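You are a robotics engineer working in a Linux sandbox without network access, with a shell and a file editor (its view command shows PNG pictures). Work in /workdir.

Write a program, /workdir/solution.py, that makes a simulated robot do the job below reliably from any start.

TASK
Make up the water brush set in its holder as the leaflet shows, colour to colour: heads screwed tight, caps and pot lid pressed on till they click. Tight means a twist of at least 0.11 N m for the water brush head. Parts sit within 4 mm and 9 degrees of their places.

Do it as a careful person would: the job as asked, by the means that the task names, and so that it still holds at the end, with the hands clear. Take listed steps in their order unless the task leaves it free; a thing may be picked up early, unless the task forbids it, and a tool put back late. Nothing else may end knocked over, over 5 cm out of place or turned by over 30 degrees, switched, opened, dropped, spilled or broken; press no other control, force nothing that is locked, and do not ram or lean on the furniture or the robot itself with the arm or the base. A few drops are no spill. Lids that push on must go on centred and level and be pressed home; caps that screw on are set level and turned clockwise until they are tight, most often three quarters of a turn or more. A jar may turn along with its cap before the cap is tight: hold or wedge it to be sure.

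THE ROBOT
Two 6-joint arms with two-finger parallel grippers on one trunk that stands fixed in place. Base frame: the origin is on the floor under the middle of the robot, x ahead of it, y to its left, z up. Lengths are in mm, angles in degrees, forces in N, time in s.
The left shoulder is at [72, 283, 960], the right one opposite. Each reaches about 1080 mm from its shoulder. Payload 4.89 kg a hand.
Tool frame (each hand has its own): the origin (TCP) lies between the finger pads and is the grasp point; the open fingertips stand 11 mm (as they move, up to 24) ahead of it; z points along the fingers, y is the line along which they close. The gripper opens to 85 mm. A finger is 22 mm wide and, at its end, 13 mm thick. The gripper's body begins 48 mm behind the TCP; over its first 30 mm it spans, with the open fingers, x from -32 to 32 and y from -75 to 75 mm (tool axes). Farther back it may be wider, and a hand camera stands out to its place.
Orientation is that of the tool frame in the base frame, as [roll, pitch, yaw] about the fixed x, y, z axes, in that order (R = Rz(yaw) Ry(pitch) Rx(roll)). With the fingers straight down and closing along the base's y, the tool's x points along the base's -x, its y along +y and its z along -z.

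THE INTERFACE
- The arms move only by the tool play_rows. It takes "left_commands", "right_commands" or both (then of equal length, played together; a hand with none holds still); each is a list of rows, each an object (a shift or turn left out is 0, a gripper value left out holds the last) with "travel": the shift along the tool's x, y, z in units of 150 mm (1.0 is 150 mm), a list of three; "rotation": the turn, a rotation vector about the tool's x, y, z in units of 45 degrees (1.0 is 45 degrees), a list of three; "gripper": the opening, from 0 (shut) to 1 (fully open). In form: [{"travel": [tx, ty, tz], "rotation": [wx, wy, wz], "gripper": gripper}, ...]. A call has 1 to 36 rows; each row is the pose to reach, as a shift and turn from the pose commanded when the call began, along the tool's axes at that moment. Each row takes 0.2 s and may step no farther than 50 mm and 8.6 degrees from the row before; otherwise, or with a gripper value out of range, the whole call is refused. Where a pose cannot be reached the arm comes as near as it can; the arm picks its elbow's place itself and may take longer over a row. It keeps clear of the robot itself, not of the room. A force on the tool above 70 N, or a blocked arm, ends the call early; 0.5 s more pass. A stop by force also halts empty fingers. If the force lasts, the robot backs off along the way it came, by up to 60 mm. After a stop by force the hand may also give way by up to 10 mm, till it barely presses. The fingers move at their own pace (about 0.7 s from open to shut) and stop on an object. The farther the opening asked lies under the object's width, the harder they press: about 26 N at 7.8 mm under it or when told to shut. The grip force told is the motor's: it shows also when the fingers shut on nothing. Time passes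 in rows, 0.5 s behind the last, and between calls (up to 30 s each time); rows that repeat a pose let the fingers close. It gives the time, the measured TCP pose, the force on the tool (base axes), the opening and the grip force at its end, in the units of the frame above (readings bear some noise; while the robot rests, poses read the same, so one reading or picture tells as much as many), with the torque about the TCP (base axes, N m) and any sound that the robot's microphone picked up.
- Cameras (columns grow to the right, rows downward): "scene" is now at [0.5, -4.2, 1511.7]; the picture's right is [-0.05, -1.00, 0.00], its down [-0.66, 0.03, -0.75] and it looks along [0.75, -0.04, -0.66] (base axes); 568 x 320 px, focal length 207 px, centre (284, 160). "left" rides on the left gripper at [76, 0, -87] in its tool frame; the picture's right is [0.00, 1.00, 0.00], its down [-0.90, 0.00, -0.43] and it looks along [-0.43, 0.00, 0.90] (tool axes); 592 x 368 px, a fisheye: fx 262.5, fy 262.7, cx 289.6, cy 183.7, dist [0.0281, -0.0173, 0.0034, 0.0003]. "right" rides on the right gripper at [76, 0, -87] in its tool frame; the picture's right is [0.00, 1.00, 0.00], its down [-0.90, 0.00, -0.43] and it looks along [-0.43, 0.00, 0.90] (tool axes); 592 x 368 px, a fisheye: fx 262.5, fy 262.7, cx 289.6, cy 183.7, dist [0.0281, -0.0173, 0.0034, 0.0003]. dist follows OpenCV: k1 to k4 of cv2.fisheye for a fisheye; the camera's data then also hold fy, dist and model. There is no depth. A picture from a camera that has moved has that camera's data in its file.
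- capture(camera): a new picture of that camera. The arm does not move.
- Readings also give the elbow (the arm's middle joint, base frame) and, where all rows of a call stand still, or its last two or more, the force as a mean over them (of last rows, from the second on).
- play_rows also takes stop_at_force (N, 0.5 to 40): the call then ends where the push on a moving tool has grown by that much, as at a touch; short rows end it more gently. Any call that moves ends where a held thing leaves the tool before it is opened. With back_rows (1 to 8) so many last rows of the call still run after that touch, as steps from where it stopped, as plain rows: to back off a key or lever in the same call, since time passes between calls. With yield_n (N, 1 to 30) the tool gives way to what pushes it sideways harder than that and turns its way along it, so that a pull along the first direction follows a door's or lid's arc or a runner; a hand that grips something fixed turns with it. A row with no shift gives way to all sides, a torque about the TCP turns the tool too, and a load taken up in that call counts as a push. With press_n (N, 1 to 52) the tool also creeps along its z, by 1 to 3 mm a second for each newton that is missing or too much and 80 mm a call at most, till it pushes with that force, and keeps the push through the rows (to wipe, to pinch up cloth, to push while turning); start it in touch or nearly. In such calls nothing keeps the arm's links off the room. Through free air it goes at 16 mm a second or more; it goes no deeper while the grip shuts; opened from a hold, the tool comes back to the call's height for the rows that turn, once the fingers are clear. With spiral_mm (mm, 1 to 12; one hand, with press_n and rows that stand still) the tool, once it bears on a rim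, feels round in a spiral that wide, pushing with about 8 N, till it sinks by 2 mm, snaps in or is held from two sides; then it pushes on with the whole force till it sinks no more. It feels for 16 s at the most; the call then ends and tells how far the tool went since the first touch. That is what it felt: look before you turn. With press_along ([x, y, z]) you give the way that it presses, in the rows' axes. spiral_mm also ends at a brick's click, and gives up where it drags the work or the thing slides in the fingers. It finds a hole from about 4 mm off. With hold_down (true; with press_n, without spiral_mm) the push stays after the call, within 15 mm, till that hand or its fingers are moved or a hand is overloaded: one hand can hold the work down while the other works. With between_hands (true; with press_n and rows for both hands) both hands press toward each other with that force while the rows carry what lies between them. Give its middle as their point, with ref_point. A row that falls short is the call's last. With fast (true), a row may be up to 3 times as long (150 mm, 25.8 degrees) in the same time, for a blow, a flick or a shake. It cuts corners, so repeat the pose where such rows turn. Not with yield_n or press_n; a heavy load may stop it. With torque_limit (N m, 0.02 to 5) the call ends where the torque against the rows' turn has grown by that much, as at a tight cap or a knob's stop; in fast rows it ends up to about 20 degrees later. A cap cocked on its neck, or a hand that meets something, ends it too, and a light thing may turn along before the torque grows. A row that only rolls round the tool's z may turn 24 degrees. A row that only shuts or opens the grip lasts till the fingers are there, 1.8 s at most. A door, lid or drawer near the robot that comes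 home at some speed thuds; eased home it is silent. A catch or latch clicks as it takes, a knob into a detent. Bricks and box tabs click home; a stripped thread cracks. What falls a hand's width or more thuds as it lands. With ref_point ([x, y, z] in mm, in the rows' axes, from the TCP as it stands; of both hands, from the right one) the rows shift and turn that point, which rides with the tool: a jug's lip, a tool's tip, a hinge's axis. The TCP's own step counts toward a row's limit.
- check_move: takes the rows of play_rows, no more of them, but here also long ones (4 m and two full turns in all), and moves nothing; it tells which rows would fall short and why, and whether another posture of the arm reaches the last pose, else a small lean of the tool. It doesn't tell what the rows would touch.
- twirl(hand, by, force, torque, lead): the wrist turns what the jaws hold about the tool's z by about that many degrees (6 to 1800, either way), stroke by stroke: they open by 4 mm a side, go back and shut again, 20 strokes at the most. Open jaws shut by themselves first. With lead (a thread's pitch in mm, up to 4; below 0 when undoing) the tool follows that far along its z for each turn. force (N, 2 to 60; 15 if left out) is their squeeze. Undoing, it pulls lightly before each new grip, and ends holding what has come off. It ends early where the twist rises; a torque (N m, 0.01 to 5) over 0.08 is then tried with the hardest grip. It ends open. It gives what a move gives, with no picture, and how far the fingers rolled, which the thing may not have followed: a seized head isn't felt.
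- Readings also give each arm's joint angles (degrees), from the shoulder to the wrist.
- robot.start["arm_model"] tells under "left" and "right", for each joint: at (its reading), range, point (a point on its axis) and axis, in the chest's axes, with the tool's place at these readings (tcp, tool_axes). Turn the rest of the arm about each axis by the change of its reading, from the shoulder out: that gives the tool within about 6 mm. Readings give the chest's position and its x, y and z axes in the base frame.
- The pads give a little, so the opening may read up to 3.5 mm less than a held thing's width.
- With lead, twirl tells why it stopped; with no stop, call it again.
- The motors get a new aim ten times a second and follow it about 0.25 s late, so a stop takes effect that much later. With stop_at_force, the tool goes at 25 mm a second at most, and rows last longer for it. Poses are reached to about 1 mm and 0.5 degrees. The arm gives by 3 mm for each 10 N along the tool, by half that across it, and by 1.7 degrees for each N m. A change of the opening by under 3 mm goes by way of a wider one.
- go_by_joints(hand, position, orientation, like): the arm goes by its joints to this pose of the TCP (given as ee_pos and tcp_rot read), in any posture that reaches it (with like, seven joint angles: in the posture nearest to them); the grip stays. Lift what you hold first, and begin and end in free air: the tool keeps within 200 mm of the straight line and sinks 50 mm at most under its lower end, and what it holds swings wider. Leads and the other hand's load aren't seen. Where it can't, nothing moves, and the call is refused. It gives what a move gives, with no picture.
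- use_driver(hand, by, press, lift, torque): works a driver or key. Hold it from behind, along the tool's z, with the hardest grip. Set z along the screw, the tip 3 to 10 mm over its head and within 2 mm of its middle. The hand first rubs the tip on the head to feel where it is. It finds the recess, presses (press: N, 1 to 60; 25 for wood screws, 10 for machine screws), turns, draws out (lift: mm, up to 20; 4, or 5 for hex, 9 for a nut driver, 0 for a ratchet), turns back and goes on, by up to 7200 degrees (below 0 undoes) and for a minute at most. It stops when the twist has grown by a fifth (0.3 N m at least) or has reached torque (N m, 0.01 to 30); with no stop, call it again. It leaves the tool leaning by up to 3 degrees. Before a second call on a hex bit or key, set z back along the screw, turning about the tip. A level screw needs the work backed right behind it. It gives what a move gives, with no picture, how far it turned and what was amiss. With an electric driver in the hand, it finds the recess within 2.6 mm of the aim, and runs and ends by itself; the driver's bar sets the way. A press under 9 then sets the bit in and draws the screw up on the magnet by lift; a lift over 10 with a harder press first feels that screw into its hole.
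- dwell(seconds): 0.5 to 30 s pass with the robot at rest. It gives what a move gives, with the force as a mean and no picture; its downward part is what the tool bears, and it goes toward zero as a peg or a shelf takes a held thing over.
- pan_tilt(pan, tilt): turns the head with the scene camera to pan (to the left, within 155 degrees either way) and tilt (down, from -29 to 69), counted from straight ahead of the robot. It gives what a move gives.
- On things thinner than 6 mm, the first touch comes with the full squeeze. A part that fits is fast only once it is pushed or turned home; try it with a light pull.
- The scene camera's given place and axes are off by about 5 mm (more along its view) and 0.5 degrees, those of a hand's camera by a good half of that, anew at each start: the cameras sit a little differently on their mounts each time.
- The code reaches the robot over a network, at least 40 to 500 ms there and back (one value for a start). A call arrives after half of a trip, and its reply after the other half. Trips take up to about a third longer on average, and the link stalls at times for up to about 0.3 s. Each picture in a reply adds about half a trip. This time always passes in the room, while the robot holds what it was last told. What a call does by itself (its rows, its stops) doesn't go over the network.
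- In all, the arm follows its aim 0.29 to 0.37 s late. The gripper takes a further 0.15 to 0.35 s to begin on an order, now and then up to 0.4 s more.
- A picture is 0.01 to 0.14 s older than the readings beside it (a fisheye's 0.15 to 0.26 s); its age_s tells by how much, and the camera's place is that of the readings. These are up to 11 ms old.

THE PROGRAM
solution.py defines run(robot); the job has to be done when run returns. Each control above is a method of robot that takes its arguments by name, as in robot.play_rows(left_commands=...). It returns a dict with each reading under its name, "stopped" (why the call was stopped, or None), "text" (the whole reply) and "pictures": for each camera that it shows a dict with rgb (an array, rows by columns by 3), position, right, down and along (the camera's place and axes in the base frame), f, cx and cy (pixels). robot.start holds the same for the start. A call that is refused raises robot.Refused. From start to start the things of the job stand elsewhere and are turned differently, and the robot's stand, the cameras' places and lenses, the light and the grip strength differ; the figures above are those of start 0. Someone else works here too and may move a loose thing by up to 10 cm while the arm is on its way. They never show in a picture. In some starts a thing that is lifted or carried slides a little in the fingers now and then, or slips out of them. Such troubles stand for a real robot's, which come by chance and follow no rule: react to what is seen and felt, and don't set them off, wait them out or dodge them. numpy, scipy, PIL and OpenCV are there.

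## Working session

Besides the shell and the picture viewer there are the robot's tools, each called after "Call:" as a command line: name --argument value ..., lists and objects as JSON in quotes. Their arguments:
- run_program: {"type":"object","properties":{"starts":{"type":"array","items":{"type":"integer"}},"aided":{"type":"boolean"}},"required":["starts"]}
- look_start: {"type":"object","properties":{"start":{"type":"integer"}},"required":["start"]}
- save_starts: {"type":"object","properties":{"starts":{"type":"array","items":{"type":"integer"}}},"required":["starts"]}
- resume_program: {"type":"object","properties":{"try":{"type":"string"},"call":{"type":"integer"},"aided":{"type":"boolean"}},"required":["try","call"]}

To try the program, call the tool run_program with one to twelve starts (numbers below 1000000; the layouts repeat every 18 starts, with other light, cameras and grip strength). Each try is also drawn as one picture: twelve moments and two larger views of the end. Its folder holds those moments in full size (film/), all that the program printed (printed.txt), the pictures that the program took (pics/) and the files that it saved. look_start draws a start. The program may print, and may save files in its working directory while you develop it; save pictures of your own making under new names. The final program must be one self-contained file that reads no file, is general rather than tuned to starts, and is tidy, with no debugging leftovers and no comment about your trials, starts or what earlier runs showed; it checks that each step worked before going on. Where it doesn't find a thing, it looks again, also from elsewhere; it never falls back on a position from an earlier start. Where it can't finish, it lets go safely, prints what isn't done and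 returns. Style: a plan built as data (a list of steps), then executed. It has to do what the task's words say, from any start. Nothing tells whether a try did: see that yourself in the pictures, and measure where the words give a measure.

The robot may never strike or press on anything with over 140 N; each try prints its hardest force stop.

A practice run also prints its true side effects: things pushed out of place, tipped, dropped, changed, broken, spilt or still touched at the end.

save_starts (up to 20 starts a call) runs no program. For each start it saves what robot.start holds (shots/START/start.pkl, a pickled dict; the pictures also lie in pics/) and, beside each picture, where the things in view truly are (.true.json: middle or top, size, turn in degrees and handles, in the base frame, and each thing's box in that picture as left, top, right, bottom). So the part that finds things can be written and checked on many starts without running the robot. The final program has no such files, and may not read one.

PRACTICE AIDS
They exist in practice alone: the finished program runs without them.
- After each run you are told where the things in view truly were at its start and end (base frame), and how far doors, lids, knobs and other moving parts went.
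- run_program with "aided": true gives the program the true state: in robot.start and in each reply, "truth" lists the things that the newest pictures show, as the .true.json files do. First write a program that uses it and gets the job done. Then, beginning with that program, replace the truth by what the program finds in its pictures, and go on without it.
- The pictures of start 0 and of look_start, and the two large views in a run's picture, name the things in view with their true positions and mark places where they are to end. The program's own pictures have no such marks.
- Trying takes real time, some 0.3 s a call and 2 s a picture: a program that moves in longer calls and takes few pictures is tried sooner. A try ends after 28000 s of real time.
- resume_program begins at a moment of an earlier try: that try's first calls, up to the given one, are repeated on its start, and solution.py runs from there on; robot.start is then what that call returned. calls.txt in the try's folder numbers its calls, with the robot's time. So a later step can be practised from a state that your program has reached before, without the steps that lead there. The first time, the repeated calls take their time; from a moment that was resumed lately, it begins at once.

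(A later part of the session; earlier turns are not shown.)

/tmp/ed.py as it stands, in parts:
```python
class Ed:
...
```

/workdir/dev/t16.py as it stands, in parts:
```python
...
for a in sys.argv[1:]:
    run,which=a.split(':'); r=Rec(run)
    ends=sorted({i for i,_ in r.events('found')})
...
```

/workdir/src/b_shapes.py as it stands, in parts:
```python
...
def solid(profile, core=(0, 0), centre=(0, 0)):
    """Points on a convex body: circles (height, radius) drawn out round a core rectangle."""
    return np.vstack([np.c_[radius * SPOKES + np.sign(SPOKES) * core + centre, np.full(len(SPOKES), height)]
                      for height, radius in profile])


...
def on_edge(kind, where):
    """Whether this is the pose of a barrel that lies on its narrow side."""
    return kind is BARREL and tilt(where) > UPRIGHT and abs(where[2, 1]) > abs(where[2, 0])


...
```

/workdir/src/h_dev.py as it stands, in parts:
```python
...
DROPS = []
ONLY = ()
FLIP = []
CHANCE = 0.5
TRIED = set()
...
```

```bash
cd /workdir && cat src/e_bench.py src/f_handle.py
```

```text
# ---------------------------------------------------------------- free space

CLUTTER_HEIGHT, FAR_END = 28.0, box_corners((-300, 400, 0), (100, 690, 85))
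HOVER, FLYING_HEIGHT, HOME = 60.0, 55.0, 3.0


class Room:
    """The free space over the table: a height map of the things on it, with the leaflet behind."""

    LOW, SIZE = vec(-450, -600, -HOLDER_HEIGHT), (600, 1300)

    def __init__(self, holder, bodies, leaflet, blocked):
        self.origin, self.leaflet, self.blocked = holder.pose[:3, 3] + self.LOW, leaflet - self.LOW[0], blocked
        heights = np.zeros(self.SIZE, np.uint8)
        for body in sorted((body - self.origin for body in bodies), key=lambda body: body[:, 2].max()):
            hull = cv2.convexHull(np.int32(body[:, 1::-1] + 0.5))
            cv2.fillConvexPoly(heights, hull, int(np.clip(body[:, 2].max() + 0.5, 1, 255)))
        self.levels = [(top, cv2.distanceTransform(np.uint8(heights < top), cv2.DIST_L2, 5))
                       for top in np.unique(heights)[1:]]

    def clearance(self, points):
        """The least distance of these points from anything; room below them counts threefold."""
        x, y, z = (points - self.origin).T
        cells = np.ravel_multi_index((np.int32(x + 0.5), np.int32(y + 0.5)), self.SIZE, mode="clip")
        squares = min((distance.take(cells) ** 2 + 9 * np.maximum(z - top, 0) ** 2).min()
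                      for top, distance in self.levels)
        return min(np.sqrt(squares) - 0.5, (self.leaflet + LEAFLET_SLOPE * z - x).min())

    def bars(self, tool):
        """Whether the hand has met something on its way to a pose much like this one."""
        return any(np.linalg.norm((tool - other)[:3, 3]) < 4 and np.abs(tool - other)[:3, :3].max() < 0.1
                   for other in self.blocked)

    def flies(self, points):
        """Whether these points are well above the table and all that is on it."""
        return points[:, 2].min() > self.origin[2] + FLYING_HEIGHT and self.clearance(points - 8 * Z) > 6


# ---------------------------------------------------------------- the bench

# Where the hands look from: (place, heading, lean). The survey's places count from the holder.
LOOKOUTS = [("right", (700, -20, 1000), 0, 20), ("left", (700, 170, 1000), 0, 20),
            ("right", (700, -210, 1000), 0, 20), ("left", (620, 20, 1050), 0, 12),
            ("right", (800, 0, 1020), 15, 30)]
SURVEY = [("right", (-130, -200, 130), 0, 5), ("right", (-90, -190, 130), -80, 0),
          ("right", (-60, -80, 90), 50, 42), ("right", (-70, -50, 110), 85, 0), ("right", (-90, -20, 110), 0, 8),
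          ("left", (-130, 290, 130), 0, 5), ("left", (-90, 200, 130), 80, 0), ("left", (-60, 10, 90), -50, 42),
          ("left", (-70, 0, 110), -85, 0), ("left", (-130, 130, 130), 0, 5), ("left", (-60, -20, 100), 20, 12)]
SURVEY_SHIFTS = [vec(0, 0, 0), vec(-45, 55, 10), vec(-25, -55, 25)]


@dataclass
class Load:
    """A part in a hand: its pose in the tool frame, and the tool pose at which it was taken."""
    arm: Arm
    part: Part
    hold: np.ndarray
    source: np.ndarray

    @property
    def foot(self):
        return carry(self.arm.pose, self.hold[:3, 3])


class Bench:
    """The robot at its table, and what it knows of the things there."""

    def __init__(self, robot):
        self.robot = robot
        self.arms = {name: Arm(robot, name) for name in ("right", "left")}
        self.cameras = {arm: Camera() for arm in self.arms.values()}
        self.parts = [Part(kind, colour) for kind in (BARREL, CAP, HEAD) for colour in COLOURS]
        self.parts += [Part(LID, "yellow"), Part(POT, "white")]
        self.holder = self.seen = self.load = self.working = None
        self.fixtures, self.blocked, self.plan = [], [], []
        self.table_area, self.calibrated = None, False

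    def part(self, kind, colour=None):
        return next(part for part in self.parts if part.kind is kind and colour in (None, part.colour))

    @property
    def table(self):
        return self.holder.pose[2, 3] - HOLDER_HEIGHT

    def room(self, *without):
        """The free space, were these parts not there. No part stands behind the leaflet's foot."""
        bodies = [carry(self.holder.pose, body) for body in HOLDER_SOLIDS + [FAR_END]] + self.fixtures
        bodies += [body for part in self.parts if part.pose is not None and part not in without
                   for body in part.solids]
        depths = [part.middle[0] - self.holder.pose[0, 3] + 25 for part in without if part.pose is not None]
        return Room(self.holder, bodies, max(depths + [LEAFLET_FOOT]), self.blocked)

    def look(self, arm):
        reply = self.robot.capture(camera=arm.name)
        record(self, arm, reply)  #DEV
        return View(self.cameras[arm], reply["pictures"][arm.name], arm.pose, arm.gap)

    def travel(self, arm, goal, gap=None, settle=0):
        """Takes the hand, with its load, from one pose in free air to another, no higher than needed."""
        if self.working is not arm:
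            self.park()
            self.working = arm
        room, points = self.room(), hand_skin(round(max(arm.gap, gap or 0)))
        if self.load:
            points = np.vstack([points, carry(self.load.hold, self.load.part.kind.skin)])
        step, start = 25.0 if self.load else 40.0, arm.pose
        for level in min(start[2, 3], goal[2, 3]) + np.arange(0, 260, 12):
            over = [arm.within_reach(shifted(p, max(level - p[2, 3], 0) * Z)) for p in (start, goal)]
            if all(room.flies(carry(arm.within_reach(p), points)) for p in arm.line(*over, 15.0)):
                path = arm.line(start, over[0], step) + arm.line(*over, step) + arm.line(over[1], goal, step)
                sabotage(self, arm, path)  #DEV
                arm.play([arm.within_reach(p) for p in path] + [goal] * settle, gap)
                return
        raise Setback(f"no free way for the {arm.name} arm")

    def park(self):
        if self.working:
            self.travel(self.working, self.working.rest)
            self.working = None

    def find_holder(self):
        for arm in self.arms.values():
            arm.move(arm.rest)
        for name, place, heading, lean in LOOKOUTS:
            arm = self.arms[name]
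            arm.move(arm.within_reach(pose(place, attitude(heading, lean)), 25), settle=3)
            self.holder = spot_holder(self.look(arm))
            if self.holder:
                self.working = arm
                return
            arm.move(arm.rest)
        raise Setback("the holder is nowhere to be seen")

    def look_round(self, shift):
        room, views = self.room(), []
        for name, offset, heading, lean in SURVEY:
            arm = self.arms[name]
            goal = arm.within_reach(pose(self.holder.pose[:3, 3] + offset + shift, attitude(heading, lean)), 25)
            while not room.flies(carry(goal, hand_skin(FULL_GAP))):
                goal = arm.within_reach(shifted(goal, vec(-5, 0, 10)), 25)
            self.travel(arm, goal, FULL_GAP, settle=3)
            views.append(self.look(arm))
        return views

    def survey(self):
        """Finds all parts, looking again from elsewhere if one is missing."""
        for shift in SURVEY_SHIFTS:
            self.seen = None
            views = self.look_round(shift)
            self.calibrated = self.calibrated or (calibrate(self.holder, views) or 0) > 0.6
            if self.calibrated:
                self.seen = Survey(self.holder, views)
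                self.chart_parts()
                self.chart_fixtures()
                if all(part.pose is not None for part in self.parts):
                    return
        if not self.calibrated:
            raise Setback("the holder's place is unclear")

    def chart_parts(self):
        """A part that has been handled is looked for on its seat first, unless another one covers it."""
        covered = [part for step in self.plan if step.part.placed for part in step.stack]
        handled = [step for step in self.plan if step.begun and step.part not in covered]
        for step in handled:
            step.part.pose = on_seat(step.part, step.seat(self), self.seen.views)
        seated = covered + [step.part for step in handled if step.part.pose is not None]
        for part in seated:
            self.seen.take_out(part)
        for part in self.parts:
            if part not in seated:
                part.placed = False
                found = self.seen.locate(part)
                part.pose = part.pose if found is None else found
                log('found', part, None if found is None else part.middle, round(self.seen.score, 2), off(part))  #DEV
        for step in handled:
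            step.review(self)

    def chart_fixtures(self):
        seen = self.seen
        board = [] if seen.board is None else [carry(seen.board, body) for body in [BOARD] + PEGS]
        known = [carry(self.holder.pose, body) for body in HOLDER_SOLIDS] + board
        known += [body for part in self.parts if part.pose is not None for body in part.solids]
        self.fixtures = board + [np.c_[points[:, :2], np.full(len(points), self.table + CLUTTER_HEIGHT)]
                                 for points in seen.strangers(known)]
        if self.table_area is None:
            covered = carry(inverse(self.holder.pose), np.vstack(known))
            self.table_area = covered.min(0), covered.max(0)


def on_seat(part, seat, views):
    """The pose of a part that stands on its seat or not quite down on it, or None."""
    kind, best = part.kind, (0.28, None)
    patches = Part(kind, part.colour, placed=True).patches(seat)
    views = nearest_views(views, seat[:3, 3] + kind.body_length * Z)
    for height in (0, 4, 8) if views else ():
        where, match = fit(patches, shifted(seat, height * Z), views, (0.7, 0.7, 3, 0.7, 0.7, 0.01))
        if match and kind is not POT:
            inside = solid([(kind.body_length - depth, kind.depth / 2 - 3) for depth in (3, 6, 9)])
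            match *= min(consensus(views, [part.colour], carry(where, inside)).mean() / 0.4, 1)
        log('   on_seat', part, height, where[:3, 3] - seat[:3, 3], where[:2, 2] * 57.3, match)  #DEV
        if match and where[2, 3] > seat[2, 3] - 3.5:
            best = max(best, (match, where), key=lambda rival: rival[0])
    return best[1]


# ---------------------------------------------------------------- ways to hold a part

@dataclass(frozen=True)
class Handling:
    """How a kind of part is held and set in place. Heights count from its foot or from its seat."""
    lean: float     # of the hand that holds it upright
    height: float   # of the pads' lowest edge then
    behind: float   # how far that edge is behind the part's axis
    lying: float    # where along a lying part it is held to be raised
    slack: float    # how much wider than the part the fingers open
    mouth: float    # the height at which it can first meet something
    landing: float  # the height that it gets below once it has found its way


HANDLING = {BARREL: Handling(45, 52, 11, 66, 10, 28, 3), HEAD: Handling(25, 2.5, 4, 11, 10, 7.5, 6),
            CAP: Handling(25, 11, 14, 26, 10, 31, 3.5), POT: Handling(15, 24, 8, 36, 12, 14, 3),
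            LID: Handling(12, 2, 9, 6, 11, 8, 4)}
RAISING_LEAN, MOST_LEAN, TIPPING_ROLL = 45.0, 62.0, 42.0
HEADINGS = sorted(range(-170, 181, 10), key=abs)
AMPLE, ENOUGH, SCANT, NEARBY = 9.0, 2.5, 0.5, 35.0
SKEWS = (20, -20, 90, 40, -40)
TACTICS = [(0, ENOUGH), *product(SKEWS, [2 * ENOUGH]), (0, SCANT), *product(SKEWS, [SCANT])]
IN_FINGERS = (2, 0.3, 2, 0.01, 3, 0.01)
SMALL_SLIDE, LARGE_SLIDE = 1.5, 9.0  # in pixels


def standing_grasp(kind, foot, heading):
    how = HANDLING[kind]
    return pinch(foot + how.height * Z - how.behind * toward(heading), heading, how.lean, kind.width)


def lying_grasp(kind, where, distance, heading, lean, behind=0.0, camera_up=False):
    """The pads reach down past the part's axis, but not as far as its lowest point."""
    point = carry(where, distance * Z)
    point[2] = max(point[2] - (1.0 if on_edge(kind, where) else 6.5), carry(where, kind.body)[:, 2].min() + 1.3)
    return pinch(point - behind * toward(heading), heading, lean, kind.width, camera_up)


def fetching_grasps(kind, where):
    """Tool poses from which the part can go straight to its seat."""
    how = HANDLING[kind]
    if on_edge(kind, where):
        return []
    if tilt(where) > UPRIGHT:
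        lean = min(tilt(where) / 2, RAISING_LEAN)
        return [lying_grasp(kind, where, how.lying, bearing(-where[:, 2]), lean, camera_up=True)]
    headings = bearing(where[:, 0]) + vec(0, 180) if kind is BARREL else HEADINGS
    return [standing_grasp(kind, carry(where, how.height * Z) - how.height * Z, heading) for heading in headings]


def shifting_grasps(kind, where, skew):
    """Tool poses from which the part can be set down elsewhere.

    A lying part may be askew to the pads. One that is upside down is taken so that it can be laid on its side."""
    if UPRIGHT < tilt(where) < LYING:
        spots = [kind.length / 2] if skew == 90 else kind.body_length * vec(0.5, 0.35, 0.65, 0.2, 0.8, 0, 1)
        slants = ((0, 11), (15, 9), (30, 4), (0, 17), (45, 0))
        return [lying_grasp(kind, where, spot, bearing(way * where[:, 2]) + skew, lean, behind, camera_up)
                for spot, (lean, behind), camera_up, way in product(spots, slants, (False, True), (1, -1))]
    if skew:
        return []
    if tilt(where) > UPRIGHT:
        headings = HEADINGS if tilt(where) > INVERTED else [bearing(-where[:, 2])]
        return [lying_grasp(kind, where, kind.body_length / 2, heading, RAISING_LEAN, camera_up=camera_up)
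                for camera_up, heading in product((True, False), headings)]
    point = carry(where, HANDLING[kind].height * Z)
    return fetching_grasps(kind, where) + [
        pinch(point - behind * toward(heading), heading, lean, kind.width)
        for (lean, behind), heading in product(((0, 11), (0, 17), (15, 15.5)), HEADINGS) if kind is not BARREL]


def opening(kind, skew=0):
    """The gap with which the fingers come down round a part that is this much askew to the pads."""
    cos, sin, _ = np.abs(toward(skew))
    span = min(kind.length * sin + kind.width * cos, (kind.width + 2 * PAD_HALF_WIDTH * sin) / (cos + 1e-9))
    return round(span + HANDLING[kind].slack)


def hold_of(tool, where):
    """A part's pose in the tool frame, once the fingers have turned it square and centred it between them."""
    hold = inverse(tool) @ where
    if abs(hold[1, 2]) > 0.9:
        return hold
    axis, pinched = unit(hold[:3, 2] * (1, 0, 1)), -hold[:3, 3] @ hold[:3, 2]
    return pose(carry(hold, pinched * Z) * (1, 0, 1) - pinched * axis, np.c_[np.cross(Y, axis), Y, axis])


def seating_grasps(kind, seat, hold):
    """Tool poses that put a part, held like this, on its seat."""
    return [spun(seat, heading) @ inverse(hold) for heading in ((0, 180) if kind is BARREL else HEADINGS)]


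def lift_off(kind):
    """How far the hand rises from a part that stands in its place."""
    return kind.length - HANDLING[kind].height + 15


def margin(arm, room, tool, gap, rise=HOVER):
    """The room round the open hand at this pose, if the arm can come straight down to it."""
    if (gap > FULL_GAP or 180 - tilt(tool) > MOST_LEAN or room.bars(tool)
            or not arm.reaches(tool, shifted(tool, rise * Z))):
        return -np.inf
    return min(np.floor(2 * room.clearance(carry(tool, hand_skin(gap)))) / 2, AMPLE)


def roomiest(arm, room, tools, gap, rise=HOVER):
    """The first of these poses with the greatest margin, as (margin, pose)."""
    best = (-np.inf, None)
    for tool in tools:
        best = max(best, (margin(arm, room, tool, gap, rise), tool), key=lambda rival: rival[0])
        if best[0] == AMPLE:
            break
    return best


# ---------------------------------------------------------------- taking and leaving parts

def nearest_arms(bench, point):
    return sorted(bench.arms.values(), key=lambda arm: np.linalg.norm(point - arm.root))


def grip_part(bench, arm, part, grasp):
    """Comes down from above onto a grasp and shuts the fingers on the part."""
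    if arm.feel(grasp, force=6, step=5):
        bench.blocked.append(grasp)
        log('blocked at', (arm.pose - grasp)[:3, 3], arm.reading('wrist_force'), arm.reading('moment'))  #DEV
        raise Setback(f"something is in the way of the {part}")
    arm.trim(grasp, fingertip(part.kind.width) * Z, tolerance=0.6)
    bench.load = Load(arm, part, hold_of(arm.pose, part.pose), arm.pose)
    arm.grip(0)
    log('gripped', part, arm.name, arm.gap, arm.reading('gripper_force'))  #DEV
    check_load(bench)


def check_load(bench):
    load = bench.load
    if load.arm.gap < load.part.kind.depth - 4:
        bench.load = None
        raise Setback(f"the {load.part} is not in the fingers")


def has_slid(bench):
    """Looks whether the load has slid in the fingers; if so, notes how it is held now."""
    load, view = bench.load, bench.look(bench.load.arm)
    expected, ends = view.tool @ load.hold, [0 * Z, load.part.kind.body_length * Z]
    where, match = fit(load.part.patches(expected), expected, [view], IN_FINGERS, view.tool[:3, :3],
                       reaches=(14, 9, 6, 4, 3, 2, 2))
    slide = np.abs(view.project(carry(where, ends)) - view.project(carry(expected, ends))).max()
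    log('in hand 1', held_off(bench), 'slide', slide, 'match', match, 'foot', where[:3, 3] - expected[:3, 3])  #DEV
    if (match or 0) < 0.35:
        if load.part.kind is HEAD:  # the fingers may hide most of its collar
            return False
        raise Setback(f"the {load.part} is not as it was taken")
    if slide > SMALL_SLIDE:
        load.hold = hold_of(view.tool, where)
    if slide > LARGE_SLIDE:
        raise Setback(f"the {load.part} has slid far in the fingers")
    return slide > SMALL_SLIDE


def pick_up(bench, arm, part, grasp, gap):
    """Makes sure from close by where the part is, takes it and lifts it."""
    bench.travel(arm, shifted(grasp, HOVER * Z), gap, settle=3)
    where, match = fit(part.patches(part.pose), part.pose, [bench.look(arm)], SLIDING)
    log('hover', part, arm.name, 'match', match, 'moved', where[:3, 3] - part.pose[:3, 3], 'before', off(part), 'after', off(part, where))  #DEV
    if match is not None and match < 0.4:
        part.pose = None
        raise Setback(f"the {part} is no longer where it was")
    grasp, part.pose = where @ inverse(part.pose) @ grasp, where
    grip_part(bench, arm, part, grasp)
    part.pose = None
    arm.rise(HOVER)


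def put_down(bench, tool):
    """Sets the load down at this tool pose and lets go of it. Fingers that are aslant draw out from under it."""
    arm, part, hold = bench.load.arm, bench.load.part, bench.load.hold
    bench.travel(arm, shifted(tool, HOVER * Z))
    arm.feel(shifted(tool, 12 * Z), force=4, step=5) or arm.feel(shifted(tool, -3 * Z), force=3, step=2)
    part.pose, bench.load = arm.pose @ hold, None
    log('put down', part, 'height', (arm.pose - tool)[2, 3])  #DEV
    if abs(tool[2, 1]) > 0.3:
        arm.grip(arm.gap + 4)
        arm.move(arm.pose @ pose(-15 * Z), step=3)
    else:
        arm.grip(max(opening(part.kind), arm.gap + 9))
    arm.rise(HOVER)
    if part.pose[2, 3] > (tool @ hold)[2, 3] + 4:
        raise Setback(f"the {part} came down on something")
    part.pose = resting(part.kind, part.pose, bench.seen.support_under(part.middle))


def plan_seating(bench, step, arm, hold):
    kind = step.part.kind
    return roomiest(arm, bench.room(step.part, *step.stack), seating_grasps(kind, step.seat(bench), hold),
                    opening(kind), max(lift_off(kind), HANDLING[kind].mouth + 15))


def plan_fetch(bench, step):
    """The best way to take the part straight to its seat, as (margin, arm, grasp)."""
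    part, room, best = step.part, bench.room(step.part), (-np.inf, None, None)
    for arm in nearest_arms(bench, part.middle):
        spare, grasp = roomiest(arm, room, fetching_grasps(part.kind, part.pose), opening(part.kind))
        if spare > best[0] and plan_seating(bench, step, arm, hold_of(grasp, part.pose))[0] >= ENOUGH:
            best = (spare, arm, grasp)
    return best


def free_spots(bench, part, room):
    """Poses on open table for a part, standing if it nearly does so now, else lying; the nearest come first."""
    kind, stands, (low, high) = part.kind, tilt(part.pose) < LEANING and part.kind is not BARREL, bench.table_area
    spots = [carry(bench.holder.pose, (x, y, 0))
             for x, y in product(*(np.arange(a + 25, b - 25, 15) for a, b in zip(low[:2], high[:2])))]
    for spot in sorted(spots, key=lambda spot: np.linalg.norm(spot - part.middle)):
        for heading in range(-120, 121, 15):
            where = resting(kind, along(Z if stands else -toward(heading), spot, kind), bench.table)
            where = swung(where, spot, heading * stands)
            if room.clearance(carry(where, kind.skin)) > AMPLE:
                yield where


def distance_between(part, where, other):
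    """How far the part, at this pose, is from another one."""
    return cdist(carry(where, part.kind.skin), carry(other.pose, other.kind.skin)).min()


def plan_shift(bench, step, skew, least, wanted):
    """A way to move a step's part to where it can be fetched from and is not in the way of the wanted part.

    Gives the arm, the grasp and the tool pose at the new spot. A barrel on edge is rolled till it will fall flat."""
    part, kind, room, gap = step.part, step.part.kind, bench.room(step.part), opening(step.part.kind, skew)
    takes = [(*roomiest(arm, room, shifting_grasps(kind, part.pose, skew), gap), arm)
             for arm in nearest_arms(bench, part.middle)]
    takes = sorted((take for take in takes if take[0] >= least), key=lambda take: -take[0])
    spots = list(free_spots(bench, part, room)) if takes else []
    if not spots:
        return None
    usual = hold_of(fetching_grasps(kind, spots[0])[0], spots[0])
    seaters = [arm for arm in bench.arms.values() if plan_seating(bench, step, arm, usual)[0] >= ENOUGH]
    rolls = (TIPPING_ROLL, -TIPPING_ROLL) if on_edge(kind, part.pose) else (0,)
    for needed, (spare, grasp, arm), where, roll in product((AMPLE, 2 * ENOUGH), takes, spots, rolls):
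        hold = hold_of(grasp, part.pose)
        tool = min((shifted(spun(where, spin + roll), 2.5 * bool(roll) * Z) @ inverse(hold) for spin in (0, 180)),
                   key=lambda p: round(p[2, 2], 1))
        if (margin(arm, room, tool, gap) >= needed
                and any(roomiest(seater, room, fetching_grasps(kind, where), opening(kind))[0] >= needed
                        for seater in seaters)
                and (part is wanted or distance_between(part, where, wanted) > NEARBY)):
            log('shift', part, arm.name, 'skew', skew, 'margin', spare, needed, 'from', part.middle, 'to', carry(where, kind.body_length / 2 * Z), round(bearing(-where[:, 2])))  #DEV
            return arm, grasp, tool
    return None


def make_way(bench, wanted, spare):
    """Moves the wanted part to a better spot or, if it is hemmed in, a loose part next to it.

    Only grasps with more than the spare margin count. Tells whether it moved something."""
    loose = {step: distance_between(step.part, step.part.pose, wanted) for step in bench.plan
             if not step.part.placed and step.part.pose is not None}
    near = sorted((step for step in loose if loose[step] < NEARBY), key=loose.get)
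    for (skew, least), step in product(TACTICS, near):
        shift = least > spare and (step.part is wanted or not skew) and plan_shift(bench, step, skew, least, wanted)
        if shift:
            arm, grasp, tool = shift
            tipping = on_edge(step.part.kind, step.part.pose)
            pick_up(bench, arm, step.part, grasp, opening(step.part.kind, skew))
            put_down(bench, tool)
            if tipping:
                bench.survey()
            return True
    return False
```

```bash
cd /workdir && cat src/g_steps.py; cat dev/lib.py; cat dev/t12.py; cat dev/t6.py; cat /tmp/ed.py
```

```text
# ---------------------------------------------------------------- the actions

POKES = [vec(0, 0, 0)] + [radius * toward(heading) for radius, apart in ((0.7, 60), (1.3, 40), (2.0, 40))
                          for heading in range(0, 360, apart)]
TIGHT, THREAD_LEAD, MOST_TURNS = 0.11, 1.5, 6
TWIST_SURETY = ((1, 0.05), (3, 0.03), (8, 0.01))  # the fewer the readings, the more their mean must be over
HOME_FORCE = 30.0
PATIENCE = 8


def fetch(bench, step):
    """Takes the part into a hand in such a way that it can go on its seat."""
    if step.part.placed:
        return
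    if step.part.pose is None:
        raise Setback(f"the {step.part} is nowhere to be seen")
    for shifts_left in (4, 3, 2, 1, 0):
        spare, arm, grasp = plan_fetch(bench, step)
        log('fetch', step.part, spare, arm and arm.name, None if grasp is None else round(bearing(grasp[:, 2])))  #DEV
        if spare >= ENOUGH or not (shifts_left and make_way(bench, step.part, spare)):
            break
    if spare < SCANT:
        raise Setback(f"there is no way to take the {step.part}")
    pick_up(bench, arm, step.part, grasp, opening(step.part.kind))


def carry_over_seat(bench, step):
    """Brings the held part over its seat. Gives the tool pose that puts it on the seat."""
    arm, part = bench.load.arm, step.part
    spare, tool = plan_seating(bench, step, arm, bench.load.hold)
    if spare < SCANT:
        raise Setback(f"there is no room to set the {part} in place")
    bench.travel(arm, shifted(tool, (HANDLING[part.kind].mouth + 15) * Z), settle=3)
    log('above seat, margin', spare, 'heading', round(bearing(tool[:, 2])), 'lean', round(180 - tilt(tool), 1))  #DEV
    check_load(bench)
    if abs(arm.gap - part.kind.width) > 2.5:
        raise Setback(f"the {part} is askew in the fingers")
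    return tool


def set_in_place(bench, step):
    """Lowers the part onto its seat, feeling round for the way in if it meets a rim."""
    if step.part.placed:
        return
    load, how, seat = bench.load, HANDLING[step.part.kind], step.seat(bench)
    arm, tool = load.arm, carry_over_seat(bench, step)
    if step.setbacks < PATIENCE // 2 and has_slid(bench):
        tool = carry_over_seat(bench, step)
    arm.sounds = ""
    for poke in POKES:
        over, under = shifted(tool, poke + (how.mouth + 3) * Z), shifted(tool, poke - 4.5 * Z)
        arm.move(over, step=8)
        arm.trim(over, load.hold[:3, 3])
        arm.feel(under, force=3, step=1.2)
        if how.landing < load.foot[2] - seat[2, 3] < how.mouth - 6:
            log('   rubs at', load.foot - seat[:3, 3])  #DEV
            arm.feel(under, force=8, step=1.2)
        height = load.foot[2] - seat[2, 3]
        log('   poke', poke[:2], 'foot', load.foot - seat[:3, 3], arm.sounds.split())  #DEV
        if height < -HOME:
            break
        if height < how.landing:
            step.part.pose, step.part.placed = arm.pose @ load.hold, True
            return
    raise Setback(f"the {step.part} does not find its seat")


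def press_home(bench, step):
    """Pushes the part down until it clicks or will go no farther."""
    part = step.part
    if part.fast:
        return
    if not bench.load:
        room, tools = bench.room(part, *step.stack), fetching_grasps(part.kind, part.pose)
        spare, grasp, arm = max(((*roomiest(arm, room, tools, opening(part.kind), lift_off(part.kind)), arm)
                                 for arm in bench.arms.values()), key=lambda take: take[0])
        if spare < SCANT:
            raise Setback(f"there is no room to press the {part}")
        bench.travel(arm, shifted(grasp, lift_off(part.kind) * Z), opening(part.kind))
        grip_part(bench, arm, part, grasp)
        arm.sounds = ""
    arm = bench.load.arm
    for _ in range(24):
        clicked = "snap" in arm.sounds
        arm.play([shifted(arm.pose, -1.5 * Z)] * 2)
        log('   press', bench.load.foot - step.seat(bench)[:3, 3], arm.reading('wrist_force'), arm.sounds.split())  #DEV
        if clicked or arm.reading("wrist_force")[2] > HOME_FORCE:
            part.fast = True
            return
    raise Setback(f"the {part} does not click")


def let_go(bench, step):
    """Opens the hand, rises and looks whether the part stands on its seat."""
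    if bench.load:
        arm, part, bench.load = bench.load.arm, step.part, None
        arm.grip(opening(part.kind))
        arm.rise(lift_off(part.kind), settle=3)
        where = on_seat(part, step.seat(bench), [bench.look(arm)])
        log('let go', part, off(part), None if where is None else off(part, where), 'seat', off(part, step.seat(bench)))  #DEV
        if where is None:
            raise Setback(f"the {part} is not on its seat")
        part.pose = where


def plan_stroke(bench, step):
    """The arm that can turn the part farthest at one go, and the headings of that stroke, clockwise."""
    part, room = step.part, bench.room(step.part, *step.stack)
    best = (None, [])
    for arm in nearest_arms(bench, part.middle):
        stroke = []
        for heading in range(110, -111, -5):
            grasp = standing_grasp(part.kind, step.seat(bench)[:3, 3], heading)
            free = margin(arm, room, grasp, opening(part.kind), lift_off(part.kind) + 5) >= 2 * ENOUGH
            stroke = stroke + [heading] if free else []
            best = max(best, (arm, stroke), key=lambda rival: len(rival[1]))
    arm, stroke = best
    if len(stroke) < 6:
        raise Setback(f"there is no room to turn the {part}")
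    surplus = max(len(stroke) - 19, 0) // 2
    return arm, stroke[surplus:len(stroke) - surplus]


def twist(arm, axis):
    """The torque about a vertical axis that resists a clockwise turn."""
    torques = []
    for _ in range(6):
        arm.wait()
        lever = (arm.pose[:3, 3] - axis) / 1000
        torques.append(arm.reading("moment")[2] + np.cross(lever, arm.reading("mean force"))[2])
    log('      torques', np.array(torques) * 100, 'force', arm.reading('mean force'), 'moment', arm.reading('moment'))  #DEV
    return np.mean(torques)


def screw_tight(bench, step):
    """Turns the head clockwise, stroke by stroke, until it resists with the twist that is asked."""
    part, seat = step.part, step.seat(bench)[:3, 3]
    if part.fast:
        return
    arm, stroke = plan_stroke(bench, step)
    log('stroke', arm.name, stroke[0], stroke[-1])  #DEV
    height, turned = float(np.clip(part.pose[2, 3] - seat[2], 0, 4.5)), 0
    way_back = [*np.linspace(stroke[-1], stroke[0], int(len(stroke) / 1.5) + 2)[1:], stroke[0]]

    def grasp(heading):
        sunk = THREAD_LEAD * (turned + stroke[0] - heading) / 360
        return standing_grasp(part.kind, seat + (max(height - sunk, 0) + 0.7) * Z, heading)

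    bench.travel(arm, shifted(grasp(stroke[0]), lift_off(part.kind) * Z), opening(part.kind))
    grip_part(bench, arm, part, grasp(stroke[0]))
    while turned < 360 * MOST_TURNS:
        arm.play([grasp(heading) for heading in stroke[1:]], torque_limit=0.12)
        heading, twists = bearing(arm.pose[:, 2]), [0] * 8
        while heading > stroke[-1] + 2:
            twists.append(twist(arm, seat))
            log('   twist', f"{twists[-1]:.3f}", 'at', round(heading), 'turned', round(turned + stroke[0] - heading), arm.sounds.split())  #DEV
            if any(np.mean(twists[-count:]) > TIGHT + surety for count, surety in TWIST_SURETY):
                part.fast = True
                return
            heading -= np.clip(30 * (TIGHT + 0.055 - twists[-1]), 1.5, 4)
            arm.move(grasp(heading))
        turned += stroke[0] - stroke[-1]
        arm.grip(opening(part.kind))
        arm.play([grasp(heading) for heading in way_back])
        arm.grip(0)
        check_load(bench)
    raise Setback(f"the {part} does not get tight")


def check_home(bench, step):
    part = step.part
    if part.pose[2, 3] - step.seat(bench)[2, 3] > HOME:
        raise Setback(f"the {part} is not right down on its seat")


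# ---------------------------------------------------------------- the plan

@dataclass(eq=False)
class Step:
    """A part, its seat and the actions that put it there.

    The seat lies at a height over a place of the holder, on top of the parts in the stack."""
    part: Part
    place: np.ndarray
    height: float
    stack: tuple
    actions: tuple
    begun: bool = False
    setbacks: int = 0

    @property
    def done(self):
        return self.part.placed and (self.part.fast or not self.stack)

    def seat(self, bench):
        seat = bench.holder.pose @ pose(self.place + self.height * Z)
        if self.stack and self.stack[-1].placed:
            base = self.stack[-1]
            seat[:2, 3] = carry(base.pose, base.kind.body_length * Z)[:2]
        return seat

    def review(self, bench):
        """Takes over from the part's pose, as seen afresh, how far the step has got."""
        part = self.part
        miss = np.full(3, np.inf) if part.pose is None else part.pose[:3, 3] - self.seat(bench)[:3, 3]
        near = np.hypot(*miss[:2]) < 4 and abs(miss[2]) < HANDLING[part.kind].landing
        part.placed = near and tilt(part.pose) < UPRIGHT
        part.fast = part.fast and part.placed and miss[2] < HOME
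        log('review', part, miss, part.placed, part.fast)  #DEV


def make_plan(bench):
    """The leaflet's steps. The middle brush comes first, while there is most room round it."""
    stand = (fetch, set_in_place, let_go, check_home)
    screw_on = (fetch, set_in_place, let_go, screw_tight, let_go, check_home)
    press_on = (fetch, set_in_place, press_home, let_go, check_home)
    sockets = sorted(zip(SOCKETS, bench.holder.colours), key=lambda socket: abs(socket[0][1]))
    brushes = [(socket, *(bench.part(kind, colour) for kind in (BARREL, HEAD, CAP))) for socket, colour in sockets]
    pot, lid = bench.part(POT), bench.part(LID)
    return ([Step(barrel, socket, 0, (), stand) for socket, barrel, _, _ in brushes]
            + [Step(head, socket, 78.5, (barrel,), screw_on) for socket, barrel, head, _ in brushes]
            + [Step(cap, socket, 94.5, (barrel, head), press_on) for socket, barrel, head, cap in brushes]
            + [Step(pot, RECESS, 0, (), stand), Step(lid, RECESS, 34, (pot,), press_on)])


def attempt(action, *arguments):
    """Tells whether an action worked, and reports what went wrong if it did not."""
    try:
        action(*arguments)
    except Exception as trouble:
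        print(f"Setback: {trouble}.")
        log_trouble(trouble)  #DEV
        return False
    return True


def put_back(bench):
    bench.load.arm.rise(HOVER / 2)
    put_down(bench, bench.load.source)


def free_hands(bench):
    """Leaves the hands empty and above the work. A loose part goes back to where it was taken."""
    arm, load = bench.working, bench.load
    if load and not load.part.placed and arm.gap > load.part.kind.depth - 4:
        attempt(put_back, bench)
    load, bench.load = bench.load, None
    if load or arm and not bench.room().flies(carry(arm.pose, hand_skin(round(arm.gap)))):
        arm.grip(arm.gap + 9)
        arm.rise(HOVER)


def perform(bench, steps):
    """Goes through the actions of these steps, as far as they work."""
    for step in steps:
        step.begun = True
        if not all(attempt(action, bench, step) for action in step.actions):
            step.setbacks += 1
            return
        log('DONE', step.part)  #DEV


def carry_out(bench):
    """Works through the plan. A fresh look follows each setback, and a last one the last step."""
    for _ in range(3 * PATIENCE):
        if attempt(free_hands, bench) and attempt(bench.survey):
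            to_do = [step for step in bench.plan if not step.done]
            to_do = only(to_do)  #DEV
            if not to_do or to_do[0].setbacks >= PATIENCE:
                return
            perform(bench, to_do)


def run(robot):
    bench = Bench(robot)
    begin(bench)  #DEV
    if attempt(bench.find_holder):
        bench.plan = make_plan(bench)
        carry_out(bench)
        attempt(free_hands, bench)
        attempt(bench.park)
    finish(bench)  #DEV
    undone = [str(step.part) for step in bench.plan if not step.done] if bench.plan else ["the whole set"]
    print(f"Not done: {', '.join(undone)}." if undone else "The water brush set is made up.")
import glob,pickle,time,sys,numpy as np,cv2
from PIL import Image
for f in sorted(glob.glob('/workdir/src/[a-z]_*.py')): exec(compile(open(f).read(),f,'exec'))
S=[1,2,3,4,5,6,8,9,12,13,14,15]
np.set_printoptions(precision=2,suppress=True,linewidth=200)
def load(s,f=None):
    D=pickle.load(open(f or f'/workdir/runs/014_start{s}/data.pkl','rb'))
    cams={'left':Camera(),'right':Camera()}
    return D,cams,[View(cams[d['cam']],d['pic'],d['tool'],d['gap']) for d in D]
def draw(view,items,scale=1,mask=False):
    im=view.lens['rgb'].copy()
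    if mask: im[view.clear<.5]//=2; im[view.clear<.5,2]+=80
    im=cv2.resize(im,None,fx=scale,fy=scale,interpolation=cv2.INTER_CUBIC)
    for pts in items:
        o=outline(view,pts)
        if o is not None:
            for u in (o[1]+.5)*scale-.5:
                if 0<=u[0]<im.shape[1]-1 and 0<=u[1]<im.shape[0]-1: im[int(round(u[1])),int(round(u[0]))]=(255,0,255)
    return im[::-1,::-1]
def sheet(ims,n=3,name='/workdir/pics/t.png'):
    ims=list(ims); ims+= [ims[0]*0]*(-len(ims)%n)
    Image.fromarray(np.vstack([np.hstack(ims[i:i+n]) for i in range(0,len(ims),n)])).save(name)
DEBUG=False
def truth_of(D):
    T={}
    for d in D:
        for t in d['truth']:
            if not any(u['name']==t['name'] and np.linalg.norm(np.subtract(u['centre'],t['centre']))<4 for u in T.values()): T[len(T)]=t
    return list(T.values())
NAMES={'barrel':'water brush barrel','head':'water brush head','cap':'water brush cap','lid':'water pot lid','pot':'water pot'}
def compare(part,where,T):
    c=carry(where,part.kind.length/2*Z)
    t=min((t for t in T if t['name']==NAMES[part.kind.name]),key=lambda t:np.linalg.norm(c-t['centre']))
    tilt=np.degrees(np.arccos(where[2,2]))
    dy=(bearing(where[:,2])-t['yaw']-90+180)%360-180 if t['tilt']>45 else 0
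    return c-t['centre'],round(tilt-t['tilt'],1),round(dy,1)
def crop(view,part,where,size=44,scale=4,reach=3,extra=()):
    c=view.project(carry(where,part.kind.length/2*Z)); o=np.round(c-size/2)
    M=np.float32([[scale,0,-scale*o[0]+(scale-1)/2],[0,scale,-scale*o[1]+(scale-1)/2]])
    im=cv2.warpAffine(view.lens['rgb'],M,(size*scale,)*2,flags=cv2.INTER_CUBIC)
    def dot(u,col):
        u=np.round(M@[*u,1]).astype(int); cv2.rectangle(im,tuple(map(int,u)),tuple(map(int,u+1)),col,-1)
    for pts,con in part.patches:
        at,sl,miss=find_edges(view,carry(where,pts),con,reach)
        for a,g,m in zip(at,sl,miss):
            dot(view.project(a),(255,0,255) if np.isfinite(m) else (0,0,0))
            if np.isfinite(m): dot(view.project(a+g*m/(g@g)),(255,255,0))
    for pts in extra:
        o2=outline(view,carry(where,pts))
        if o2:
            for u in o2[1]: dot(u,(0,255,255))
    return im[::-1,::-1]
def true_pose(t,kind):
    ax=Z if t['tilt']<5 else toward(t['yaw']+90)
    return along(ax,np.array(t['centre'])-ax*(kind.length-kind.body_length)/2,kind)
def colour_of(t,kind,V):
    if kind in(LID,POT): return 'yellow'
    return COLOURS[consensus(V,COLOURS,np.array([carry(true_pose(t,kind),kind.body_length/2*Z)]))[0].argmax()]
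def nearest(V,p,n):
    ok=[v for v in V if sample(v.clear,v.project(p[None]))[0]>.5]
    return sorted(ok,key=lambda v:np.linalg.norm(v.pose[:3,3]-p))[:n]
K={k.name:k for k in (BARREL,HEAD,CAP,POT,LID)}
class Rec:
    def __init__(s,run):
        s.dir=f'/workdir/runs/{run}'; s.R=pickle.load(open(s.dir+'/records.pkl','rb'))
        s.files=sorted((f for f in glob.glob(s.dir+'/pics/*.png') if not f.split('/')[-1].startswith('000_')),key=lambda f:int(f.split('/')[-1].split('_')[0]))
        s.cams={}
        for r in s.R: s.cams.setdefault(r['cam'],Camera()).mount=r['mount']
        s.holder=Holder(*s.R[-1]['holder']); s.log=open(s.dir+'/log.txt').read().splitlines()
    def rgb(s,i): return np.array(Image.open(s.files[i]).convert('RGB'))
    def view(s,i):
        r=s.R[i]; return View(s.cams[r['cam']],dict(r['pic'],rgb=s.rgb(i)),r['tool'],r['gap'])
    def events(s,key):
        import re
        for l in s.log:
            m=re.match(r'\[\d+ #(\d+)\]\s+'+key+r'(.*)',l)
            if m: yield int(m[1])-1,m[2].split()
    def parts(s,i): return [Part(K[k],c,p,pl) for k,c,p,pl in s.R[i]['parts']]
# random dropped parts near the holder: can fetch plan its way?
import re
import sys; sys.argv=sys.argv[:1]+sys.argv[1:]
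__name__='x'
exec(open('dev/t6.py').read())
rng=np.random.default_rng(int(sys.argv[1])); N=int(sys.argv[2])
for kind,n,zone in ((BARREL,1,'front'),(BARREL,1,'top'),(HEAD,4,'front'),(CAP,7,'front'),(HEAD,4,'top'),(CAP,7,'top')):
    res=[]; t=time.time()
    while len(res)<N:
        s=rng.choice(S); b=make(s)
        for st in b.plan[:n]: st.part.pose=st.seat(b); st.part.placed=True
        step=b.plan[n]; room=b.room(step.part)
        x,y=(rng.uniform(-95,-40),rng.uniform(-150,80)) if zone=='front' else (rng.uniform(-35,0),rng.uniform(-70,65))
        z=(-36 if zone=='front' else 0)+kind.depth/2
        where=along(toward(rng.uniform(0,360)),carry(b.holder.pose,(x,y,z)),kind)
        if room.clearance(carry(where,kind.skin)+3*Z*(zone=='top'))<0.4: continue
        step.part.pose=where; lines.clear(); play.rows=play.top=0
        try: fetch(b,step); r='+'.join(re.search(r'skew (\S+) margin (\S+)',l).expand(r'\1/\2')+('' if str(step.part) in l else 'n') for l in lines if l.startswith('shift')) or 'direct'
        except Setback as e: r=f'FAIL(s{s} {x:.0f},{y:.0f},{bearing(where[:,2]):.0f} {str(e)[:14]})'
        res.append(r)
    print(kind.name,zone,res,round(time.time()-t),flush=True)
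# offline planning through all steps with a fake robot
exec(open('dev/lib.py').read())
class Fake:
    Refused=KeyError
    def __init__(s): s.start=pickle.load(open('shots/0/start.pkl','rb'))
W=pickle.load(open('dev/surveys.pkl','rb'))
K={k.name:k for k in (BARREL,HEAD,CAP,POT,LID)}
def setpose(arm,p):
    arm.reply=dict(arm.reply); arm.reply[arm.name+'_ee_pos']=p[:3,3]; arm.reply[arm.name+'_tcp_rot']=Rotation.from_matrix(p[:3,:3]).as_euler('xyz',degrees=True)
def play(self,poses,gap=None,**k):
    prev=self.pose
    for p in poses:
        d=inverse(prev)@p; assert np.linalg.norm(d[:3,3])<48 and np.linalg.norm(turn_of(d[:3,:3]))<8.3,(d[:3,3],turn_of(d[:3,:3])); prev=p
        assert abs(self.posture(p)[3])<175,self.posture(p)
    play.rows+=len(poses); play.top=max(play.top,max(p[2,3] for p in poses))
    setpose(self,poses[-1])
    if gap is not None: self.reply[self.name+'_finger_gap']=gap
Arm.play=play
def make(s):
    w=W[s]; b=Bench(Fake()); b.holder=Holder(*w['holder'])
    for (k,c,p),part in zip(w['parts'],b.parts): part.pose=p
    board=[carry(w['board'],x) for x in [BOARD]+PEGS]
    b.fixtures=board+[np.c_[p[:,:2],np.full(len(p),b.table+28)] for p in w['strangers']]
    known=[carry(b.holder.pose,x) for x in HOLDER_SOLIDS]+board+[x for p in b.parts for x in p.solids]
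    c=carry(inverse(b.holder.pose),np.vstack(known)); b.table_area=c.min(0),c.max(0)
    for a in b.arms.values(): setpose(a,a.rest)
    b.plan=make_plan(b); return b
def pick_up(b,arm,part,grasp,gap):
    b.travel(arm,shifted(grasp,HOVER*Z),gap); b.load=Load(arm,part,hold_of(grasp,part.pose),grasp); part.pose=None
def put_down(b,tool):
    b.travel(b.load.arm,shifted(tool,HOVER*Z)); b.load.part.pose=tool@b.load.hold; b.load=None
lines=[]
def log(*a): lines.append(' '.join(str(x) for x in a))
if __name__=='__main__':
  for s in [int(a) for a in sys.argv[1:]] or S:
    b=make(s); t=time.time(); print('=====',s,b.holder.pose[:3,3].round())
    for step in b.plan:
        lines.clear(); play.rows=play.top=0
        try:
            fetch(b,step); L=b.load
            sp,tool=plan_seating(b,step,L.arm,L.hold); b.travel(L.arm,shifted(tool,(HANDLING[step.part.kind].mouth+15)*Z))
            log('| seat',sp,round(bearing(tool[:,2])))
            step.part.pose=tool@L.hold; step.part.placed=True; b.load=None; setpose(L.arm,shifted(tool,lift_off(step.part.kind)*Z))
            if step.part.kind is HEAD:
                a,st=plan_stroke(b,step); log('| stroke',a.name,st[0],st[-1])
        except Setback as e: log('SETBACK',e); b.load=None
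        print(' ; '.join(lines).replace(str(step.part),'*'),'|',step.part,play.rows,round(play.top))
    print('time',round(time.time()-t))
class Ed:
    def __init__(s,p): s.p='/workdir/'+p; s.s=open(s.p).read()
    def __enter__(s): return s
    def __exit__(s,t,*a):
        if t is None: open(s.p,'w').write(s.s)
    def __call__(s,a,b,n=1):
        assert s.s.count(a)==n,(s.s.count(a),a); s.s=s.s.replace(a,b)
    def between(s,a,b,new):
        i=s.s.index(a); j=s.s.index(b,i) if b else len(s.s); s.s=s.s[:i]+new+s.s[j:]
```

```bash
cd /workdir && sed -i "s/run,which=a.split(':')/run,which=a.split(':',1)/" dev/t16.py && sed -i 's/^CHANCE = 0.5/CHANCE = 0/' src/h_dev.py && nproc && (for a in 023_start0:1:5 023_start11:1:5 023_start16:1:5 023_start9:1:3; do timeout 550 python dev/t16.py $a & done; wait)
```

```text
2
023_start11 28 blue EDGE 0.49/0.94 (([-0.4,  0.9,  0.1]), 757.0) | red flat 0.89/0.78 (([-0.1,  0.6, -0.4]), 752.0)
023_start16 28 blue EDGE 0.49/0.92 (([ 0.4, -0.1,  0.5]), 757.0) | red flat 0.78/0.55 (([ 0.6, -0.2,  0. ]), 752.0)
023_start0 28 blue EDGE 0.60/0.93 (([0.3, 0. , 0.3]), 757.0) | red flat 0.96/0.76 (([ 0.5, -0.1, -0.2]), 752.0)
023_start9 24 blue flat 0.84/0.56 (([-0.2, -0.7, -0.2]), 752.0) | green flat 0.85/0.82 (([-0.3,  0.7, -0.2]), 752.0) | red flat 0.85/0.74 (([ 0. , -0.1, -0.2]), 752.0)
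023_start11 41 blue EDGE 0.70/0.98 (([0.1, 0.1, 0.1]), 757.0) | red flat 0.86/0.76 (([-0. ,  0.3, -0.4]), 752.0)
023_start0 41 blue EDGE 0.37/0.86 (([-0.5,  0.4,  0.3]), 757.0) | red flat 0.94/0.71 (([ 0.4, -0.1, -0.2]), 752.0)
023_start9 45 red flat 0.51/0.52 (([ 0.2,  0.3, -0.2]), 788.0)
023_start11 53 blue EDGE 0.71/0.99 (([0.2, 0.4, 0.1]), 757.0) | red flat 0.90/0.79 (([-0.1,  0.5, -0.4]), 752.0)
023_start0 52 blue EDGE 0.55/0.91 (([-0.7,  0.1,  0.3]), 757.0) | red flat 0.90/0.66 (([ 0.2, -0.1, -0.2]), 752.0)
023_start0 64 blue EDGE 0.42/0.86 (([-0.5, -0.2,  0.3]), 757.0) | red flat 0.94/0.73 (([ 0.4, -0.3, -0.2]), 752.0)
023_start11 65 blue EDGE 0.66/0.98 (([0. , 0.2, 0.1]), 757.0) | red flat 0.88/0.77 (([-0.2,  0.4, -0.4]), 752.0)Traceback (most recent call last):
  File "/workdir/dev/t16.py", line 20, in <module>
    out.append(f"{c} {'EDGE' if on_edge(BARREL,w) else 'flat'} {max(x for e,x in rates if not e):.2f}/{max([x for e,x in rates if e]+[0]):.2f} {'' if t is None else ((cen-t['centre']).round(1),t['foot_top_z'][1])}")
                                                                ~~~^^^^^^^^^^^^^^^^^^^^^^^^^^^^^
ValueError: max() iterable argument is empty
```

```bash
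cd /workdir && python - <<'E'
exec(open('/tmp/ed.py').read())
with Ed('src/d_find.py') as r:
    r('''        probes = solid([(height, kind.depth / 2 - 3) for height in np.linspace(3, kind.body_length - 3, 6)])
        return score * min(''','''        if on_edge(kind, where):
            score *= 0.86
        probes = solid([(height, kind.depth / 2 - 3) for height in np.linspace(3, kind.body_length - 3, 6)])
        return score * min(''')
with Ed('dev/t16.py') as r:
    r("max(x for e,x in rates if not e)","max([x for e,x in rates if not e]+[0])")
E
ls runs | grep -E '^02[1-3]' | tr '\n' ' '; (timeout 570 python dev/t16.py $(for s in 47 48 49 50 51 52; do echo 021_start$s::1; done) 023_start16:1:5 & timeout 570 python dev/t16.py $(for s in 53 54 55 56 57 58; do echo 021_start$s::1; done) 023_start9:2:5; wait)
```

```text
021_start47 021_start49 021_start50 021_start51 021_start52 021_start53 021_start54 021_start55 021_start56 021_start57 021_start58 021_start66 022_start1 022_start12 022_start3 022_start7 023_start0 023_start11 023_start12 023_start16 023_start2 023_start3 023_start5 023_start9 021_start47 11 blue flat 1.03/0.75  | green flat 0.99/0.49  | red flat 0.93/0.71 
021_start53 11 blue flat 1.00/0.54  | green flat 0.81/0.61  | red flat 0.91/0.65 
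021_start54 11 blue flat 0.95/0.45  | green flat 0.84/0.43  | red flat 0.94/0.65 
021_start55 11 blue flat 1.03/0.62  | green flat 0.94/0.53  | red flat 0.88/0.66 
021_start56 11 blue flat 0.97/0.46  | green flat 0.89/0.53  | red flat 0.82/0.62 
021_start57 11 blue flat 0.95/0.55  | green flat 0.85/0.49  | red flat 0.89/0.70 
021_start58 11 blue flat 0.99/0.73  | green flat 0.82/0.66  | red flat 0.78/0.53 
023_start9 45 red flat 0.51/0.45 (([ 0.2,  0.3, -0.2]), 788.0)
023_start9 56 red flat 0.53/0.41 (([ 0.3,  0.1, -0.2]), 788.0)
023_start9 67 red flat 0.56/0.51 (([ 0.2,  0.2, -0.2]), 788.0)Traceback (most recent call last):
  File "/workdir/dev/t16.py", line 5, in <module>
    run,which=a.split(':',1); r=Rec(run)
                                ~~~^^^^^
  File "<string>", line 65, in __init__
FileNotFoundError: [Errno 2] No such file or directory: '/workdir/runs/021_start48/records.pkl'
```

```bash
cd /workdir && sed -i "s/^CHANCE = 0/CHANCE = 1.0/; s/^ONLY = ()/ONLY = ('barrel',)/" src/h_dev.py && grep -n "^CHANCE\|^ONLY" src/h_dev.py && python dev/build.py && (timeout 500 python dev/t16.py $(for s in 47 49 50 ; do echo 021_start$s::1; done) & timeout 500 python dev/t16.py $(for s in 51 52 66; do echo 021_start$s::1; done) 023_start16:1:4; wait)
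```

```text
72:ONLY = ('barrel',)
74:CHANCE = 1.0
1701 lines
021_start51 11 blue flat 0.94/0.58  | green flat 0.90/0.45  | red flat 0.86/0.68 
021_start47 11 blue flat 1.03/0.75  | green flat 0.99/0.49  | red flat 0.93/0.71 
021_start52 11 blue flat 0.99/0.60  | green flat 0.91/0.47  | red flat 0.80/0.47 
021_start49 11 blue flat 0.99/0.53  | green flat 0.95/0.52  | red flat 0.91/0.65 
021_start66 11 blue flat 0.94/0.50  | green flat 0.89/0.49  | red flat 0.86/0.66 
021_start50 11 blue flat 0.99/0.52  | green flat 0.89/0.47  | red flat 0.92/0.69 
023_start16 28 blue EDGE 0.49/0.79 (([ 0.4, -0.1,  0.5]), 757.0) | red flat 0.78/0.48 (([ 0.6, -0.2,  0. ]), 752.0)
023_start16 41 blue EDGE 0.00/0.72 (([0. , 0.2, 0.5]), 757.0) | red flat 0.81/0.46 (([ 0.7, -0.4,  0. ]), 752.0)
023_start16 53 blue EDGE 0.00/0.73 (([0. , 0. , 0.5]), 757.0) | red flat 0.84/0.53 (([ 0.6, -0.2,  0. ]), 752.0)
```

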